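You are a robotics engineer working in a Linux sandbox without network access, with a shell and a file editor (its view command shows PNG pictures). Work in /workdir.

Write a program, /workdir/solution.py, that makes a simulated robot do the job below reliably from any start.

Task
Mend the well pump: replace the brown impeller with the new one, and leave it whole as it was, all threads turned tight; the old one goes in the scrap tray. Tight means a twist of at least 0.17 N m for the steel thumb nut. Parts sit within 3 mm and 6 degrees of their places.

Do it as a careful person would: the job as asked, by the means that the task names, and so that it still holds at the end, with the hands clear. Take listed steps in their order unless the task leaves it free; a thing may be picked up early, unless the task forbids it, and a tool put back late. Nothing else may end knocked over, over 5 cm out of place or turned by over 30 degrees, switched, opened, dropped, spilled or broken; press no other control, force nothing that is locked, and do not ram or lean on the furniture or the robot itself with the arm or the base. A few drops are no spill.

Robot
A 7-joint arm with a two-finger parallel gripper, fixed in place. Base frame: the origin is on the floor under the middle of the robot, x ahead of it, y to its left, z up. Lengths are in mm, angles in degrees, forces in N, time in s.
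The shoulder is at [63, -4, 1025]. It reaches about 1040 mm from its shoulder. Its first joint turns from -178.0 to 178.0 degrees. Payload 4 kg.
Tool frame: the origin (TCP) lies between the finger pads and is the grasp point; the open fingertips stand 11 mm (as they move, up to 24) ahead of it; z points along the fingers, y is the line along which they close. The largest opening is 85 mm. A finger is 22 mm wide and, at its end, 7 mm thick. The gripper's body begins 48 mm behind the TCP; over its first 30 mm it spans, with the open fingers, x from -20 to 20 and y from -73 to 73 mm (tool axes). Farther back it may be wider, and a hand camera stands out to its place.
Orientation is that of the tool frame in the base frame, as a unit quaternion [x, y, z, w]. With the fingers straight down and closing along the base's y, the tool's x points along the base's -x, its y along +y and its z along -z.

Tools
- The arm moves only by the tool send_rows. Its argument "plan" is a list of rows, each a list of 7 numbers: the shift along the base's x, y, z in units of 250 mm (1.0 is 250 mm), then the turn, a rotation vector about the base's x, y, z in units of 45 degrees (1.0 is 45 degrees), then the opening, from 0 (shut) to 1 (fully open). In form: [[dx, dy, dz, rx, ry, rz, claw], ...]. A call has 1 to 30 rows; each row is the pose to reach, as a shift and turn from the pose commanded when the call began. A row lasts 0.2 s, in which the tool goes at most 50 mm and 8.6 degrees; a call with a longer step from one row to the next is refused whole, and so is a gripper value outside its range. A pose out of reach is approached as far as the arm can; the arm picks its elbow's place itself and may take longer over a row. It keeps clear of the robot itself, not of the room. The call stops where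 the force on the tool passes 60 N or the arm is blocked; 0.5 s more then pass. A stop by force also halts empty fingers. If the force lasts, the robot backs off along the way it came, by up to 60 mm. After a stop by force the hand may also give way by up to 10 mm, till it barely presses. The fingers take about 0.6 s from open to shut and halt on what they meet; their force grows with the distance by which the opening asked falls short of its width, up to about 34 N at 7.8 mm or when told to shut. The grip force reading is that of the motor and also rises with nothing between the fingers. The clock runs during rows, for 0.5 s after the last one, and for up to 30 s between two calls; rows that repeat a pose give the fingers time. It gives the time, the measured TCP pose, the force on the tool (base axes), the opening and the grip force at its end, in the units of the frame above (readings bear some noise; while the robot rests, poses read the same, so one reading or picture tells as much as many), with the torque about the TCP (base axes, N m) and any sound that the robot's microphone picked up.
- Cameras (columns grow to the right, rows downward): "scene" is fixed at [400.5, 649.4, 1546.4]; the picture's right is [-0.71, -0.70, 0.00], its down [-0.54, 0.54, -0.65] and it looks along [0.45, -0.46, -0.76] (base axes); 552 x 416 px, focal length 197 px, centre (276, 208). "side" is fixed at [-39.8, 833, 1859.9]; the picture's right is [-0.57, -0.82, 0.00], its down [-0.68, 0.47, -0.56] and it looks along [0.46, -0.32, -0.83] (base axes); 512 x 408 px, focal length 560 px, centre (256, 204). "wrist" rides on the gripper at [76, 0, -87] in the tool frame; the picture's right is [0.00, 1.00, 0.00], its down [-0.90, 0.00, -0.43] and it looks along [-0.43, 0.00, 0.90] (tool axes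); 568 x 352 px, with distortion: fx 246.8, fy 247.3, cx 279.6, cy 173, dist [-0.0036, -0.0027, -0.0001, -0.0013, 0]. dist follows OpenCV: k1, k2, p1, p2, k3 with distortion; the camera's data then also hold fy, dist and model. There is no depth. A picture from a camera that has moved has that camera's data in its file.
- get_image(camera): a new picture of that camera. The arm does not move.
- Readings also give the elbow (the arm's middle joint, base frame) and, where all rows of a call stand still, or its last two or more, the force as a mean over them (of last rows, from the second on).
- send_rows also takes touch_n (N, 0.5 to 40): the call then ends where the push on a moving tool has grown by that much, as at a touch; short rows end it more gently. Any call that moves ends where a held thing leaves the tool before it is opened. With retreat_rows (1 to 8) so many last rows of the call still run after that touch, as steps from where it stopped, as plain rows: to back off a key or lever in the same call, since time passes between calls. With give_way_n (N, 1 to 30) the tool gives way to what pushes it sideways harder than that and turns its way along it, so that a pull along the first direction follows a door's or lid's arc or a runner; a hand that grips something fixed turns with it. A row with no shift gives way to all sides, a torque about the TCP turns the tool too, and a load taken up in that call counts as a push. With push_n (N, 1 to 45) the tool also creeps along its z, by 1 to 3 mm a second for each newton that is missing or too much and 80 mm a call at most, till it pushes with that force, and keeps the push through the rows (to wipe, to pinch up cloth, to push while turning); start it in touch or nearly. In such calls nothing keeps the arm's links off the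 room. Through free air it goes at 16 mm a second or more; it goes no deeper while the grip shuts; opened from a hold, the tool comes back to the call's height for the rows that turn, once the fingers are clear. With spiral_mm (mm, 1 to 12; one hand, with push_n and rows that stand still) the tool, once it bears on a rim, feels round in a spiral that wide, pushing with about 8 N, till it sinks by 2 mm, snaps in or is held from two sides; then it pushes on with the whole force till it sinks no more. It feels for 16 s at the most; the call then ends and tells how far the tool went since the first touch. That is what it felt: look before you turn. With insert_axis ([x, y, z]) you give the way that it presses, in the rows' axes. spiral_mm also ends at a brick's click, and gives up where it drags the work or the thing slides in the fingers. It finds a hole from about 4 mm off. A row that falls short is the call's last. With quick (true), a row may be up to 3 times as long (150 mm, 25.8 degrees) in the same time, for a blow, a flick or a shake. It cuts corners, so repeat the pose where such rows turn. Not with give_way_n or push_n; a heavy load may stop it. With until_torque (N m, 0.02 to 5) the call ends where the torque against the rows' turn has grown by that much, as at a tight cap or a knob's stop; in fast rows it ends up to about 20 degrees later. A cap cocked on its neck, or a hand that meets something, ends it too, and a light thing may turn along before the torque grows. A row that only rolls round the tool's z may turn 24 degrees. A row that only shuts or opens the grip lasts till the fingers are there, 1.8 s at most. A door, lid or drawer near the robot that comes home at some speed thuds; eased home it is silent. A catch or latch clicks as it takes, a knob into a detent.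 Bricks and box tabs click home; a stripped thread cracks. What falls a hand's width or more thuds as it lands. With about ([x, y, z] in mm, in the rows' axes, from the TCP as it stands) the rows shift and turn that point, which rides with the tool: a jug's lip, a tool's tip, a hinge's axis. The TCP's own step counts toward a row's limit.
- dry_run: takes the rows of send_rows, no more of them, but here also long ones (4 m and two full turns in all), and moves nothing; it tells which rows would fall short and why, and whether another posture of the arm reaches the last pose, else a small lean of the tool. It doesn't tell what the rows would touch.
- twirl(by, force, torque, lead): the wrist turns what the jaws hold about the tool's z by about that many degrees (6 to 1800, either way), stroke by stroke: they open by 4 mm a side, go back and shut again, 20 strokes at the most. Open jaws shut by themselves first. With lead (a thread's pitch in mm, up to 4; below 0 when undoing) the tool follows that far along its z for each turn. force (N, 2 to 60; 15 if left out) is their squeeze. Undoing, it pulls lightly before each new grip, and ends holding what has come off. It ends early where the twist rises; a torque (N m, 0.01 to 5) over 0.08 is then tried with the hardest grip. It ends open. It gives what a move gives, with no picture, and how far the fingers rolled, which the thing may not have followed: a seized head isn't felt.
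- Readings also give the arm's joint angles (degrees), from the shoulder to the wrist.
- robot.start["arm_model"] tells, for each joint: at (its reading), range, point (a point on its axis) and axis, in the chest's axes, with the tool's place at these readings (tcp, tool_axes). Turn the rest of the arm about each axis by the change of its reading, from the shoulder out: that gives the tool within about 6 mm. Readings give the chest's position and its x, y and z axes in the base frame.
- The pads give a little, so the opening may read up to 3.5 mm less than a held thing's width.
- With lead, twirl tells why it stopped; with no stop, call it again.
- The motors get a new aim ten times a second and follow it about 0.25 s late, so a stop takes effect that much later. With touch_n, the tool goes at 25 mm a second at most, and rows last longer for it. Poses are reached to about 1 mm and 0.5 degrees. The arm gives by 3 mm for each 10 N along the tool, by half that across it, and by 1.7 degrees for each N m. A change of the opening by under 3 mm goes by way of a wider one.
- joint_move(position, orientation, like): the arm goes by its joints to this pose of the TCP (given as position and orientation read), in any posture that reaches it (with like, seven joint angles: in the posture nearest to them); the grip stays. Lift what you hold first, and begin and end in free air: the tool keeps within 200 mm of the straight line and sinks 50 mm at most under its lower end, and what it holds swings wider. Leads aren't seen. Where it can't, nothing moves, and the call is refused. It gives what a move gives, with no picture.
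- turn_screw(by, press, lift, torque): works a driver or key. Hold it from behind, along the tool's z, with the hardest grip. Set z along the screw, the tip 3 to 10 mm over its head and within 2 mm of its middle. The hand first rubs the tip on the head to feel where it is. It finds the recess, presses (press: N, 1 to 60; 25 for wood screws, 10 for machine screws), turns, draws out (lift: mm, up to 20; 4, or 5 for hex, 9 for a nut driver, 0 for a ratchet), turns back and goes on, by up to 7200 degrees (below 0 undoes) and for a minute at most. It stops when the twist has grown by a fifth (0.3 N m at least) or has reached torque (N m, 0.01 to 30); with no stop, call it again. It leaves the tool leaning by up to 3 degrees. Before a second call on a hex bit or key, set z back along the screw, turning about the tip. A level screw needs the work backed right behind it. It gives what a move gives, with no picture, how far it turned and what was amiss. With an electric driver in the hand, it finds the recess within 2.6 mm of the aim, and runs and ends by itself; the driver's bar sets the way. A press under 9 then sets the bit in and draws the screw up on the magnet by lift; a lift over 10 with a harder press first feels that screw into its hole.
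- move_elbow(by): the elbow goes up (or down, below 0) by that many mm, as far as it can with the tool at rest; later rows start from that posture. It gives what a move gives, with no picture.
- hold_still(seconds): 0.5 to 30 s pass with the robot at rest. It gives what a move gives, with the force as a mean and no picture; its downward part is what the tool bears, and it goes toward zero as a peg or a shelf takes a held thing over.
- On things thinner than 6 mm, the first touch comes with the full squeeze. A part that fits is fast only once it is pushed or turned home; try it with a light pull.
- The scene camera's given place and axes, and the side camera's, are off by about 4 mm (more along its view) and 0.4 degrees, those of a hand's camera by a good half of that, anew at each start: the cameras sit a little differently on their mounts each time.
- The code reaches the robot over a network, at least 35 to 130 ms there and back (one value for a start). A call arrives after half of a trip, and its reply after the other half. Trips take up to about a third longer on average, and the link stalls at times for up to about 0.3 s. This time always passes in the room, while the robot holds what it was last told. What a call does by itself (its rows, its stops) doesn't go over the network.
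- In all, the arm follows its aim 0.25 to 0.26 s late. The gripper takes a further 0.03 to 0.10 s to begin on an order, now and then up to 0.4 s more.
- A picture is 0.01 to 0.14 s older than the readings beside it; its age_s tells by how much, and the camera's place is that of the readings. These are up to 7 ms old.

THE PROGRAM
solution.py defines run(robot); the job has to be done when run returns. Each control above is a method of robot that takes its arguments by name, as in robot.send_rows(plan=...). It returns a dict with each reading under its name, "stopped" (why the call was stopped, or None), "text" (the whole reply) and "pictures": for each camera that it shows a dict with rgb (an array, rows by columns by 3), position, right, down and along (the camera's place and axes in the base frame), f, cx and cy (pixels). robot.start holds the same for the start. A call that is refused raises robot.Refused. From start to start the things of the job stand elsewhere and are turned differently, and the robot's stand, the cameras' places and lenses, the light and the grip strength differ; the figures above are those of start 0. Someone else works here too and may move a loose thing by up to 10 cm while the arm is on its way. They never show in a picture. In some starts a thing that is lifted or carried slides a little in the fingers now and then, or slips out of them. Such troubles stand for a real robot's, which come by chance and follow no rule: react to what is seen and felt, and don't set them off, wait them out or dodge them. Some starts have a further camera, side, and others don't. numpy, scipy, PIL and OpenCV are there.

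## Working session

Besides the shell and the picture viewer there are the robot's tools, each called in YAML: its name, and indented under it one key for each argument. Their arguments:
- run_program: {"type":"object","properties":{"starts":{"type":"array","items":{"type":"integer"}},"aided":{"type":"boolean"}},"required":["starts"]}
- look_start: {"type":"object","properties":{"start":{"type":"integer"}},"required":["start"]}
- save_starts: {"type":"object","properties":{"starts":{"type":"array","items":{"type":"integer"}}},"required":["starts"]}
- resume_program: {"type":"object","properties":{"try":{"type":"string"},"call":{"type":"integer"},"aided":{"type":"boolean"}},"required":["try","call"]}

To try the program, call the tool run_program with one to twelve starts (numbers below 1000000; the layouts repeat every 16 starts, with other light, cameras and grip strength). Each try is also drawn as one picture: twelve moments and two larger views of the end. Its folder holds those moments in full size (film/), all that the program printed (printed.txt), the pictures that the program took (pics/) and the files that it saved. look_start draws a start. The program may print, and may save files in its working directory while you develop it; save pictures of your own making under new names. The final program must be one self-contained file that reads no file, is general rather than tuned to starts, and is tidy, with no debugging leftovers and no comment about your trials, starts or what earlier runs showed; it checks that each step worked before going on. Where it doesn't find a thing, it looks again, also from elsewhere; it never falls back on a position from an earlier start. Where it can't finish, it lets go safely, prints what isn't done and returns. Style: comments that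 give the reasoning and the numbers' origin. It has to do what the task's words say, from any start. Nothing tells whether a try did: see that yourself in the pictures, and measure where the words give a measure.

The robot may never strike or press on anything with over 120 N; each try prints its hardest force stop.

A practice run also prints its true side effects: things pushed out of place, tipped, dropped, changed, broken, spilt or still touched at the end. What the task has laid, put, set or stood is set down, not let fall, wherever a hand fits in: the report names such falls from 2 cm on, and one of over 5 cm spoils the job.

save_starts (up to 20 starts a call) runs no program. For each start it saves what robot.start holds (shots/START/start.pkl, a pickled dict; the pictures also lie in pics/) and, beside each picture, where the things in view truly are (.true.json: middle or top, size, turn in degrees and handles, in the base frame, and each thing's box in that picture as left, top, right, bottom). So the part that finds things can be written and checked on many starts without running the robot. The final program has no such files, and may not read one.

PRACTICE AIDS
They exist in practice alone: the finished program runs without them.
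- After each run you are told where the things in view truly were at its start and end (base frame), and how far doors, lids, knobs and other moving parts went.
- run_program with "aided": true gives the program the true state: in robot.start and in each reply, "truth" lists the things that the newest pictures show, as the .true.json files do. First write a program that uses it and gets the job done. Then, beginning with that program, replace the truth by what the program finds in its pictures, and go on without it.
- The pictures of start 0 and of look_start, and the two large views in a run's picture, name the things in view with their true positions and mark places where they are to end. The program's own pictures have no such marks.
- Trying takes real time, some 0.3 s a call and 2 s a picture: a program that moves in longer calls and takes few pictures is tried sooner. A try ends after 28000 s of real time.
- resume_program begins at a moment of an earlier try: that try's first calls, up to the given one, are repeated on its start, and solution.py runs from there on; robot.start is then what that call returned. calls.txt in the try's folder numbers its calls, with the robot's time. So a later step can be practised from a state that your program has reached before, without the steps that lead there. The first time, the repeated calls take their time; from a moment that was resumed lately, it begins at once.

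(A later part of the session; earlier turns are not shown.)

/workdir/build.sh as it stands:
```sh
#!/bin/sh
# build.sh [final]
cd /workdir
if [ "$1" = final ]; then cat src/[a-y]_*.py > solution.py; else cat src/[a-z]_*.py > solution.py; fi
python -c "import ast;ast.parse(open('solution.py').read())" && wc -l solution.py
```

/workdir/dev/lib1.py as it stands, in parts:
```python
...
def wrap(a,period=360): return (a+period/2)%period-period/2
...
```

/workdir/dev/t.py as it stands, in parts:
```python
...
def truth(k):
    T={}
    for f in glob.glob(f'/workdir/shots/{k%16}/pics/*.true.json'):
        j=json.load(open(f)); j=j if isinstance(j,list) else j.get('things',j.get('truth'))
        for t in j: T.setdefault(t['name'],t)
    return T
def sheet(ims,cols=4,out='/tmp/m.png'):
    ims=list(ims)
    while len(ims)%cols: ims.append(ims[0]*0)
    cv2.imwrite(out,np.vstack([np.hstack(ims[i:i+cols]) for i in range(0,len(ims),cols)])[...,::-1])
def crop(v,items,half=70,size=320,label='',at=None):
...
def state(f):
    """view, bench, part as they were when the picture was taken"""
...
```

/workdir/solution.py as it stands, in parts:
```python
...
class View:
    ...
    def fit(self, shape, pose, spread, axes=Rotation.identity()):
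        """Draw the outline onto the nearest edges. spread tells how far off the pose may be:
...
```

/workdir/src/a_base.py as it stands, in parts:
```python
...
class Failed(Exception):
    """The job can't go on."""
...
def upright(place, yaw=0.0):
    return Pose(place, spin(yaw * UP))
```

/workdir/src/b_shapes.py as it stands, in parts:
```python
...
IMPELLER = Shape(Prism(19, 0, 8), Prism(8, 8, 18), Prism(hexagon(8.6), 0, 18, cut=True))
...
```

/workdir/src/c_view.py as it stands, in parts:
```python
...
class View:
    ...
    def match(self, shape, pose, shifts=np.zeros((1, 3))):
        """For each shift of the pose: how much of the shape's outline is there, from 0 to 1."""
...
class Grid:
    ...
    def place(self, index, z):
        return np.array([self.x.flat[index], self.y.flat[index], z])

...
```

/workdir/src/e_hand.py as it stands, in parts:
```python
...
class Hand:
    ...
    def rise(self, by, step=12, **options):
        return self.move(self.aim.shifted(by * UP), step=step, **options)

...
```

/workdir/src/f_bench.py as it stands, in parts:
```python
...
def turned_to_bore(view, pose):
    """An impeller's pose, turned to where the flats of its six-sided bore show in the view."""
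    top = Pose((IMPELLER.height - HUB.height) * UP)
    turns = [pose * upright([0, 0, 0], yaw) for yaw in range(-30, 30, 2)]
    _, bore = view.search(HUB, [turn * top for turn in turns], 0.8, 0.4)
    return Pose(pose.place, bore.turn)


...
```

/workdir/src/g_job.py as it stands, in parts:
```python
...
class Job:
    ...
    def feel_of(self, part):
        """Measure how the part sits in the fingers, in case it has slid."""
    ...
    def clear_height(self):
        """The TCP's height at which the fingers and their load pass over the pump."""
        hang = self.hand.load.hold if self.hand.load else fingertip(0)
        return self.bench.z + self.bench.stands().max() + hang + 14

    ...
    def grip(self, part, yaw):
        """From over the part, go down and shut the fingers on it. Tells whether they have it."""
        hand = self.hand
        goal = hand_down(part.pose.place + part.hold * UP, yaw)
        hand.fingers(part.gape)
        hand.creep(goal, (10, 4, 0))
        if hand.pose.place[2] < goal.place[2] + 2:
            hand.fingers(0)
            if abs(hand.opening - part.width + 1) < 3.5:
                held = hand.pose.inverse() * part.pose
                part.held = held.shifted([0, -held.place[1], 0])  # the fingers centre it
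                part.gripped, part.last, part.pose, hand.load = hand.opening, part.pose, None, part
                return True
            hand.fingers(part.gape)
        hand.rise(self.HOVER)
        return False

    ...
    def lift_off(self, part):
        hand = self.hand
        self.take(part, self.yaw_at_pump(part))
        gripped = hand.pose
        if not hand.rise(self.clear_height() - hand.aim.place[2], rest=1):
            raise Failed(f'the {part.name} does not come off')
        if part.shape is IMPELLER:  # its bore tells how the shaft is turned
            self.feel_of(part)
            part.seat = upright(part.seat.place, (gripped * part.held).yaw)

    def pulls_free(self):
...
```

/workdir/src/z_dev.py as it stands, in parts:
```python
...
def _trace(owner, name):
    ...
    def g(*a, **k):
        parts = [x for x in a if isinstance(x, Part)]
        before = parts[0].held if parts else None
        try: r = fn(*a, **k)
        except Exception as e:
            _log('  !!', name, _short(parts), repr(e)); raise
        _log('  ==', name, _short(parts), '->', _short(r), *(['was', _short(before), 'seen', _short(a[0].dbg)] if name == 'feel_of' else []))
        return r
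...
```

```bash
cd /workdir; ls runs; ls runs/008_start1* | head -80; ls runs/008_start6; grep -n "feel_of\|grip " runs/008_start*/log.txt | grep == | cut -c1-220
```

```text
002_start0
003_start0
004_start0
005_start0
006_start0
006_start1
006_start11
006_start12
006_start13
006_start14
006_start15
006_start2
006_start3
006_start4
006_start7
006_start8
007_start3
007_start5
008_start1
008_start14
008_start6
runs/008_start1:
000_find_pump_.pkl
001_find_pump_.pkl
002_survey_.pkl
003_survey_.pkl
004_survey_.pkl
005_survey_.pkl
006_touch_height_.pkl
007_take_nut.pkl
008_take_nut.pkl
009_take_head.pkl
010_take_sleeve.pkl
011_take_sleeve.pkl
012_take_diffuser.pkl
013_take_impeller.pkl
014_feel_of_impeller.pkl
calls.txt
film
film.png
log.txt
pics
printed.txt
solution.py

runs/008_start14:
000_find_pump_.pkl
001_find_pump_.pkl
002_survey_.pkl
003_survey_.pkl
004_survey_.pkl
005_survey_.pkl
006_touch_height_.pkl
007_take_nut.pkl
008_take_nut.pkl
009_take_head.pkl
010_take_sleeve.pkl
011_take_diffuser.pkl
012_take_impeller.pkl
013_feel_of_impeller.pkl
calls.txt
film
film.png
log.txt
pics
printed.txt
solution.py
000_find_pump_.pkl
001_find_pump_.pkl
002_survey_.pkl
003_survey_.pkl
004_survey_.pkl
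005_survey_.pkl
006_touch_height_.pkl
007_take_nut.pkl
008_take_nut.pkl
009_take_head.pkl
010_take_sleeve.pkl
011_take_diffuser.pkl
012_take_impeller.pkl
013_feel_of_impeller.pkl
calls.txt
film
film.png
log.txt
pics
printed.txt
solution.py
runs/008_start1/log.txt:88:  == grip (nut) -> True
runs/008_start1/log.txt:144:  == grip (nut) -> True
runs/008_start1/log.txt:200:  == grip (head) -> True
runs/008_start1/log.txt:220:  == grip (sleeve) -> False
runs/008_start1/log.txt:230:  == grip (sleeve) -> True
runs/008_start1/log.txt:251:  == grip (diffuser) -> True
runs/008_start1/log.txt:275:  == grip (impeller) -> True
runs/008_start14/log.txt:87:  == grip (nut) -> True
runs/008_start14/log.txt:141:  == grip (nut) -> True
runs/008_start14/log.txt:195:  == grip (head) -> True
runs/008_start14/log.txt:214:  == grip (sleeve) -> True
runs/008_start14/log.txt:233:  == grip (diffuser) -> True
runs/008_start14/log.txt:253:  == grip (impeller) -> True
runs/008_start6/log.txt:86:  == grip (nut) -> True
runs/008_start6/log.txt:141:  == grip (nut) -> True
runs/008_start6/log.txt:197:  == grip (head) -> True
runs/008_start6/log.txt:218:  == grip (sleeve) -> True
runs/008_start6/log.txt:239:  == grip (diffuser) -> True
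runs/008_start6/log.txt:260:  == grip (impeller) -> True
```

View /workdir/start0/pics/000_side.png

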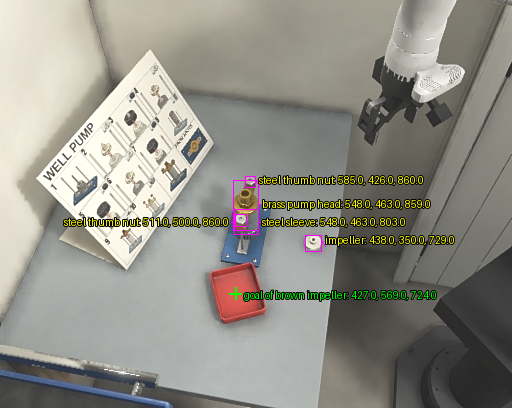

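```bash
cd /workdir; cat > /tmp/t9.py <<'E'
exec(open('/workdir/dev/t.py').read())
ims=[]
for d in ('008_start1','008_start6','008_start14'):
    f=glob.glob(f'runs/{d}/*take_impeller.pkl')[0]
    v,B,part=state(f)
    p=v.fit(IMPELLER,part.seat,[1,1,0,0,0,0]); q=turned_to_bore(v,p)
    T=[t for t in v.truth if 'impeller' in t['name'] or 'worn' in t['name']]
    print(d,'pump yaw',B.pump.yaw,'fit',p.place,'bore',wrap(q.yaw-B.pump.yaw,60),[(t['name'],t.get('centre'),t.get('turn')) for t in T])
    ims.append(crop(v,[],40,400,d,at=p([0,0,9]))); ims.append(crop(v,[(IMPELLER,q)],40,400,d))
    f=glob.glob(f'runs/{d}/*feel_of_impeller.pkl')[0]
    v,B,part=state(f)
    pose=v.tool*part.held
    t0=time.time()
    p=v.fit(IMPELLER,pose,[1.5,.3,1.5,.5,3,0],v.tool.turn); q=turned_to_bore(v,p)
    T=[t for t in v.truth if 'impeller' in t['name'] or 'worn' in t['name']]
    print('   held',pose.place,p.place,p.tilt,'bore',wrap(q.yaw-B.pump.yaw,60),v.match(IMPELLER,q),[(t['name'],t.get('centre'),t.get('turn')) for t in T],time.time()-t0)
    ims.append(crop(v,[],50,400,d,at=p([0,0,9]))); ims.append(crop(v,[(IMPELLER,q)],50,400,d))
sheet(ims,4)
print(T[0])
E
python /tmp/t9.py; sed -n 205,232p runs/008_start1/log.txt | cut -c1-200
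```

```text
008_start1 pump yaw 134.9659691344942 fit [512.53 498.67 813.  ] bore 8.0 [('impeller', [471.0, 368.0, 729.0], None), ('brown impeller', [513.0, 498.0, 822.0], None)]
   held [512.71 500.09 875.8 ] [513.02 499.78 875.8 ] 0.06606761070501038 bore 1.999862271241426 [0.43] [('impeller', [513.0, 498.0, 804.0], None), ('impeller', [471.0, 368.0, 729.0], None), ('brown impeller', [513.0, 499.0, 885.0], None)] 0.10973954200744629
008_start6 pump yaw 135.1617642054173 fit [477.34 533.59 813.1 ] bore -9.999999999999986 [('impeller', [295.0, 495.0, 729.0], None), ('brown impeller', [478.0, 533.0, 822.0], None)]
   held [477.58 532.5  877.1 ] [477.74 532.21 876.3 ] 0.43824010729734303 bore 2.0013707907611717 [0.34] [('impeller', [477.0, 534.0, 804.0], None), ('impeller', [295.0, 495.0, 729.0], None), ('brown impeller', [478.0, 533.0, 886.0], None)] 0.10781168937683105
008_start14 pump yaw 135.06318733648163 fit [442.18 428.43 812.9 ] bore 10.0 [('impeller', [378.0, 398.0, 729.0], None), ('brown impeller', [442.0, 428.0, 822.0], None)]
   held [442.1  427.45 876.9 ] [442.39 427.21 876.33] 0.15566669942914022 bore -0.0002483112029381118 [0.38] [('impeller', [442.0, 428.0, 804.0], None), ('impeller', [378.0, 398.0, 729.0], None), ('brown impeller', [442.0, 427.0, 886.0], None)] 0.10734081268310547
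{'name': 'impeller', 'centre': [442.0, 428.0, 804.0], 'size': [38.0, 38.0, 18.0], 'yaw': -45.0, 'tilt': 0, 'foot_top_z': [795.0, 813.0]}
#135 park>set_down>travel>fly>move t323 [586.2, 374.7, 789.9] y-209.7 l0.0 F [0.0, -0.4, -4.8] Tz 0.0 op 32.0  
#136 park>set_down>travel>fly>move t324 [589.1, 375.0, 791.3] y-210.3 l0.0 F [0.3, -0.3, -4.6] Tz 0.01 op 32.0  
#137 park>set_down>move t327 [589.3, 375.3, 766.1] y-210.3 l0.0 F [0.7, 0.4, -2.2] Tz -0.03 op 32.0 {'touch_n': 4} stopped in row 11: the force on the tool changed by as much as was asked
#138 park>set_down>let_go>fingers t328 [589.4, 375.5, 766.4] y-210.3 l0.1 F [-0.5, -0.7, 0.0] Tz -0.01 op 46.4  
#139 park>set_down>let_go>rise>move t330 [589.9, 374.8, 812.5] y-210.3 l0.1 F [0.4, -0.1, -0.2] Tz -0.02 op 46.4  
  == set_down (head) -> True
#140 lift_off>take>travel>rise>move t331 [590.7, 374.0, 900.1] y-210.3 l0.0 F [-0.9, 0.2, -0.8] Tz 0.02 op 46.4  
#141 lift_off>take>travel>fly>move t335 [512.6, 499.5, 901.8] y-75.0 l0.1 F [0.4, -0.5, 0.6] Tz -0.01 op 68.4  
#142 lift_off>take>travel>fly>move t336 [514.2, 498.5, 890.7] y-75.0 l0.1 F [-0.9, 0.3, -0.1] Tz -0.01 op 68.4  
#143 PIC 010_take_sleeve.pkl
#144 lift_off>take>grip>fingers t337 [514.1, 498.5, 890.5] y-75.0 l0.1 F [0.1, -0.5, -0.3] Tz 0.01 op 68.4  
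#145 lift_off>take>grip>creep>move t339 [512.5, 498.0, 854.8] y-75.0 l0.1 F [-0.4, -0.5, 0.2] Tz 0.02 op 68.4 {'touch_n': 8} 
#146 lift_off>take>grip>creep>move t340 [512.8, 499.0, 850.3] y-75.0 l0.1 F [-0.6, -0.3, 0.1] Tz 0.0 op 68.4 {'touch_n': 8} 
#147 lift_off>take>grip>creep>move t341 [511.0, 498.5, 847.4] y-75.0 l0.1 F [0.1, -1.1, 0.3] Tz 0.04 op 68.4 {'touch_n': 8} 
#148 lift_off>take>grip>rise>move t342 [512.5, 498.3, 890.3] y-75.0 l0.1 F [0.4, -0.2, -0.5] Tz 0.03 op 68.4  
  == grip (sleeve) -> False
#149 lift_off>take>travel>rise>move t343 [512.2, 499.7, 902.4] y-75.0 l0.1 F [0.3, 0.5, -0.7] Tz 0.0 op 68.4  
#150 lift_off>take>travel>fly>move t344 [513.4, 499.5, 902.2] y-75.0 l0.1 F [-0.1, -0.2, -1.0] Tz -0.01 op 68.4  
#151 lift_off>take>travel>fly>move t345 [513.1, 499.2, 890.8] y-75.0 l0.1 F [0.2, 0.5, 0.0] Tz -0.01 op 68.4  
#152 PIC 011_take_sleeve.pkl
#153 lift_off>take>grip>fingers t346 [513.2, 499.1, 890.9] y-75.0 l0.1 F [0.1, -0.1, 0.8] Tz 0.0 op 68.4  
#154 lift_off>take>grip>creep>move t348 [512.1, 498.2, 855.9] y-75.0 l0.1 F [0.7, 0.1, 0.2] Tz 0.02 op 68.4 {'touch_n': 8} 
#155 lift_off>take>grip>creep>move t349 [513.4, 498.0, 848.0] y-75.0 l0.1 F [-0.2, 0.3, 0.0] Tz 0.02 op 68.4 {'touch_n': 8} 
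#156 lift_off>take>grip>creep>move t350 [512.4, 498.4, 844.2] y-75.0 l0.1 F [-0.3, 0.6, 0.3] Tz 0.0 op 68.4 {'touch_n': 8} 
#157 lift_off>take>grip>fingers t352 [512.4, 498.4, 844.6] y-75.0 l0.1 F [0.0, -1.2, -0.4] Tz 0.0 op 53.1  
  == grip (sleeve) -> True
#158 lift_off>rise>move t354 [511.6, 499.8, 958.1] y-75.0 l0.1 F [-1.0, 0.3, -3.4] Tz 0.0 op 53.1  
  == lift_off (sleeve) -> None
```

View /tmp/m.png

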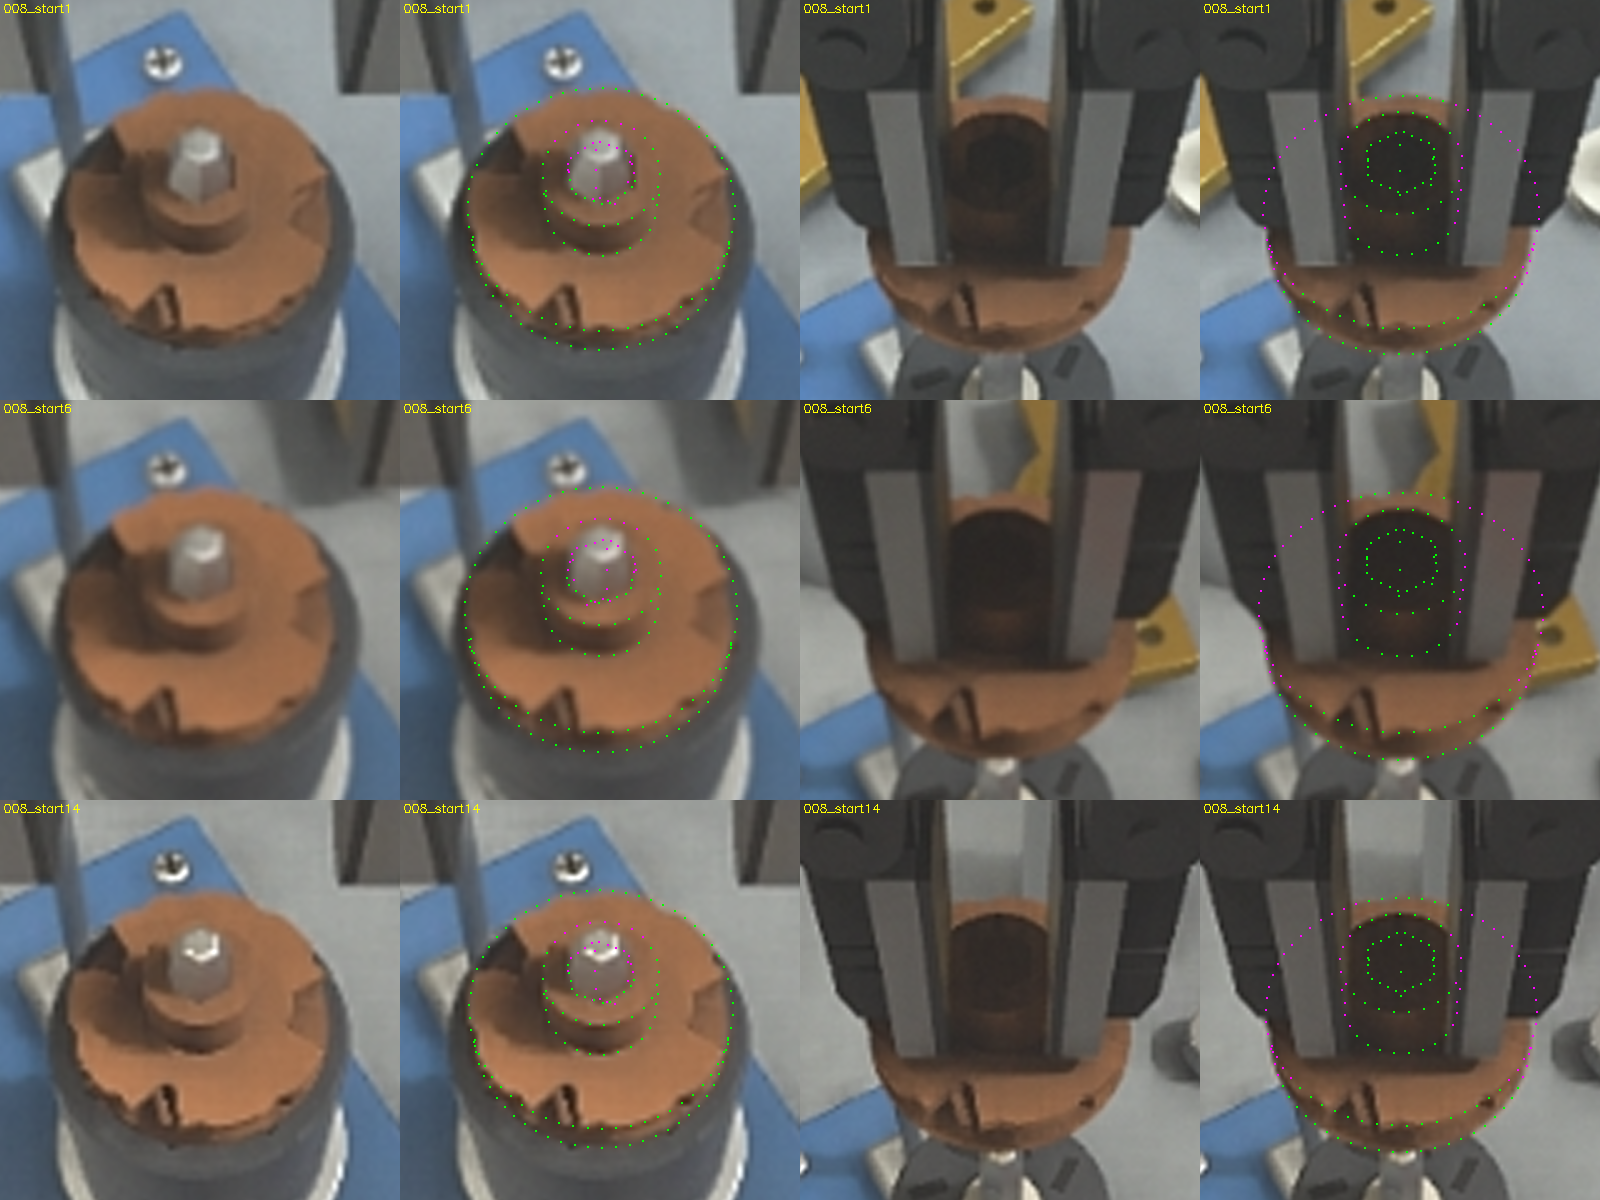

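```bash
cd /workdir; python - <<'E'
import re
p='src/g_job.py'; s=open(p).read()
s=s.replace("""        gripped = hand.pose
        if not hand.rise(self.clear_height() - hand.aim.place[2], rest=1):
            raise Failed(f'the {part.name} does not come off')
        if part.shape is IMPELLER:  # its bore tells how the shaft is turned
            self.feel_of(part)
            part.seat = upright(part.seat.place, (gripped * part.held).yaw)
""","""        if not hand.rise(self.clear_height() - hand.aim.place[2], rest=1):
            raise Failed(f'the {part.name} does not come off')
""")
s=s.replace("if hand.pose.place[2] < goal.place[2] + 2:","if hand.pose.place[2] < goal.place[2] + 3.5:")
open(p,'w').write(s)
p='src/z_dev.py'; s=open(p).read()
s=s.replace("""        try: r = fn(*a, **k)
""","""        if name in ('looks_like', 'settle_on') and sys._getframe(1).f_code.co_name == 'find': return fn(*a, **k)
        try: r = fn(*a, **k)
""")
open(p,'w').write(s)
E
./build.sh; python - <<'E'
exec(open('/workdir/dev/t.py').read())
for k in range(16):
    T=truth(k); print(k,[(n,t.get('yaw')) for n,t in T.items() if n in('brass pump head','impeller')])
E
sed -n 88,100p runs/008_start1/log.txt | cut -c1-160
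```

```text
1324 solution.py
0 [('impeller', -15.0), ('brass pump head', -45.0)]
1 [('impeller', 75.0), ('brass pump head', -45.0)]
2 [('impeller', -161.0), ('brass pump head', -45.0)]
3 [('impeller', -151.0), ('brass pump head', -45.0)]
4 [('impeller', -48.0), ('brass pump head', -45.0)]
5 [('impeller', 169.0), ('brass pump head', -45.0)]
6 [('impeller', -125.0), ('brass pump head', -45.0)]
7 [('impeller', -147.0), ('brass pump head', -135.0)]
8 [('impeller', 165.0), ('brass pump head', -45.0)]
9 [('impeller', -96.0), ('brass pump head', -45.0)]
10 [('impeller', 63.0), ('brass pump head', -45.0)]
11 [('impeller', -17.0), ('brass pump head', -45.0)]
12 [('impeller', 98.0), ('brass pump head', -90.0)]
13 [('impeller', 75.0), ('brass pump head', 0.0)]
14 [('impeller', 162.0), ('brass pump head', -45.0)]
15 [('impeller', -18.0), ('brass pump head', -45.0)]
  == grip (nut) -> True
#33 screw_off>roll t62 [550.3, 461.6, 880.5] y13.2 l0.1 F [1.3, -0.1, 0.2] Tz -0.02 op 24.1  
#34 screw_off>regrip>fingers t63 [549.3, 462.1, 881.0] y13.2 l0.2 F [0.0, 0.9, 0.2] Tz -0.01 op 31.3  
#35 screw_off>regrip t69 [549.8, 462.3, 880.8] y73.2 l0.1 F [0.8, -0.4, 0.1] Tz 0.02 op 31.3  
#36 screw_off>regrip>fingers t70 [549.7, 462.3, 880.8] y73.2 l0.1 F [0.9, -0.2, 0.2] Tz -0.03 op 23.9  
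#37 screw_off>roll t76 [550.1, 461.9, 881.5] y13.4 l0.3 F [-2.5, -2.9, 0.6] Tz -0.06 op 23.9  
#38 screw_off>regrip>fingers t76 [549.8, 462.9, 881.1] y13.1 l0.3 F [-0.3, 0.5, -0.7] Tz 0.03 op 31.3  
#39 screw_off>regrip t82 [549.5, 461.6, 881.1] y73.1 l0.2 F [-0.9, -1.1, 0.3] Tz -0.01 op 31.3  
#40 screw_off>regrip>fingers t83 [549.2, 461.5, 881.0] y73.0 l0.1 F [-1.4, -0.2, 0.3] Tz 0.01 op 23.8  
#41 screw_off>roll t89 [549.4, 461.7, 881.7] y13.4 l0.2 F [-2.1, -2.8, -2.1] Tz 0.01 op 23.8  
#42 screw_off>regrip>fingers t90 [549.4, 461.8, 883.9] y13.4 l0.1 F [-0.6, -1.1, 0.8] Tz 0.02 op 31.7  
#43 screw_off>regrip t96 [550.3, 462.6, 883.2] y73.2 l0.1 F [-0.7, 0.2, 0.2] Tz -0.02 op 31.7  
#44 screw_off>regrip>fingers t96 [549.8, 461.9, 883.1] y73.2 l0.2 F [-0.9, 0.0, 0.7] Tz 0.0 op 24.0  
```

run_program:
  starts: [1,6,14]
  aided: true

```text
start 1: the program ran to its end; ended at 513 s after 282 calls; force stops 0; side effects: none; picture: runs/009_start1/film.png
truly, at the start (base frame, mm): impeller middle [471.0, 368.0, 729.0], turned 75.0 degrees; steel sleeve middle [513.0, 498.0, 803.0], turned -45.0 degrees; brass pump head middle [513.0, 498.0, 859.0], turned -45.0 degrees; steel thumb nut middle [476.0, 535.0, 860.0], turned -45.0 degrees; steel thumb nut middle [550.0, 462.0, 860.0], turned -45.0 degrees; scrap tray top [297.0, 550.0, 724.0], turned 112.0 degrees
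truly, at the end (base frame, mm): impeller middle [513.0, 499.0, 822.0], turned 75.0 degrees; black diffuser middle [513.0, 499.0, 821.0], turned -45.0 degrees; steel sleeve middle [513.0, 499.0, 803.0], turned -45.0 degrees; brass pump head middle [594.0, 388.0, 747.0], turned -119.0 degrees; steel thumb nut middle [389.0, 468.0, 727.0], turned 158.0 degrees; steel thumb nut middle [435.0, 444.0, 727.0], turned -177.0 degrees; brown impeller middle [294.0, 551.0, 733.0], turned -45.0 degrees; scrap tray top [297.0, 550.0, 724.0], turned 112.0 degrees; pump leaflet middle [598.0, 655.0, 853.0], turned -40.0 degrees; scrap tray middle [297.0, 550.0, 734.0], turned 112.0 degrees
Stopped: .
Stopped: .
Not done: close the pump, tighten the nuts.

start 6: the program ran to its end; ended at 902 s after 504 calls; force stops 0; side effects: none; picture: runs/009_start6/film.png
truly, at the start (base frame, mm): impeller middle [295.0, 495.0, 729.0], turned -125.0 degrees; steel sleeve middle [477.0, 534.0, 803.0], turned -45.0 degrees; brass pump head middle [477.0, 534.0, 859.0], turned -45.0 degrees; steel thumb nut middle [441.0, 571.0, 860.0], turned -45.0 degrees; steel thumb nut middle [514.0, 497.0, 860.0], turned -45.0 degrees; scrap tray top [345.0, 668.0, 724.0], turned 75.0 degrees
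truly, at the end (base frame, mm): impeller middle [477.0, 534.0, 822.0], turned -103.0 degrees; steel sleeve middle [477.0, 533.0, 803.0], turned -45.0 degrees; brass pump head middle [476.0, 535.0, 862.0], turned -44.0 degrees; steel thumb nut middle [441.0, 571.0, 858.0], turned -140.0 degrees; steel thumb nut middle [409.0, 467.0, 727.0], turned 179.0 degrees; brown impeller middle [344.0, 671.0, 733.0], turned -45.0 degrees; scrap tray top [345.0, 668.0, 724.0], turned 75.0 degrees; scrap tray middle [345.0, 668.0, 734.0], turned 75.0 degrees; pump leaflet middle [591.0, 815.0, 853.0], turned -64.0 degrees
A nut is tight after 7.4 turns.
Stopped: a nut does not go on its rod.
Not done: tighten the nuts.

start 14: the program ran to its end; ended at 794 s after 443 calls; force stops 0; side effects: none; picture: runs/009_start14/film.png
truly, at the start (base frame, mm): impeller middle [378.0, 398.0, 729.0], turned 162.0 degrees; steel sleeve middle [442.0, 428.0, 803.0], turned -45.0 degrees; brass pump head middle [442.0, 428.0, 859.0], turned -45.0 degrees; steel thumb nut middle [405.0, 464.0, 860.0], turned -45.0 degrees; steel thumb nut middle [479.0, 391.0, 860.0], turned -45.0 degrees; scrap tray top [261.0, 593.0, 724.0], turned -15.0 degrees
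truly, at the end (base frame, mm): impeller middle [442.0, 428.0, 822.0], turned 74.0 degrees; steel sleeve middle [442.0, 427.0, 803.0], turned -45.0 degrees; brass pump head middle [441.0, 428.0, 861.0], turned -45.0 degrees; steel thumb nut middle [405.0, 465.0, 858.0], turned -59.0 degrees; steel thumb nut middle [479.0, 391.0, 866.0], turned 62.0 degrees; brown impeller middle [259.0, 596.0, 733.0], turned -45.0 degrees; scrap tray top [261.0, 593.0, 724.0], turned -15.0 degrees; pump leaflet middle [690.0, 567.0, 853.0], turned -56.0 degrees; scrap tray middle [261.0, 593.0, 734.0], turned -15.0 degrees
A nut is tight after 7.3 turns.
A nut is tight after 1.2 turns.
The pump is mended.
```

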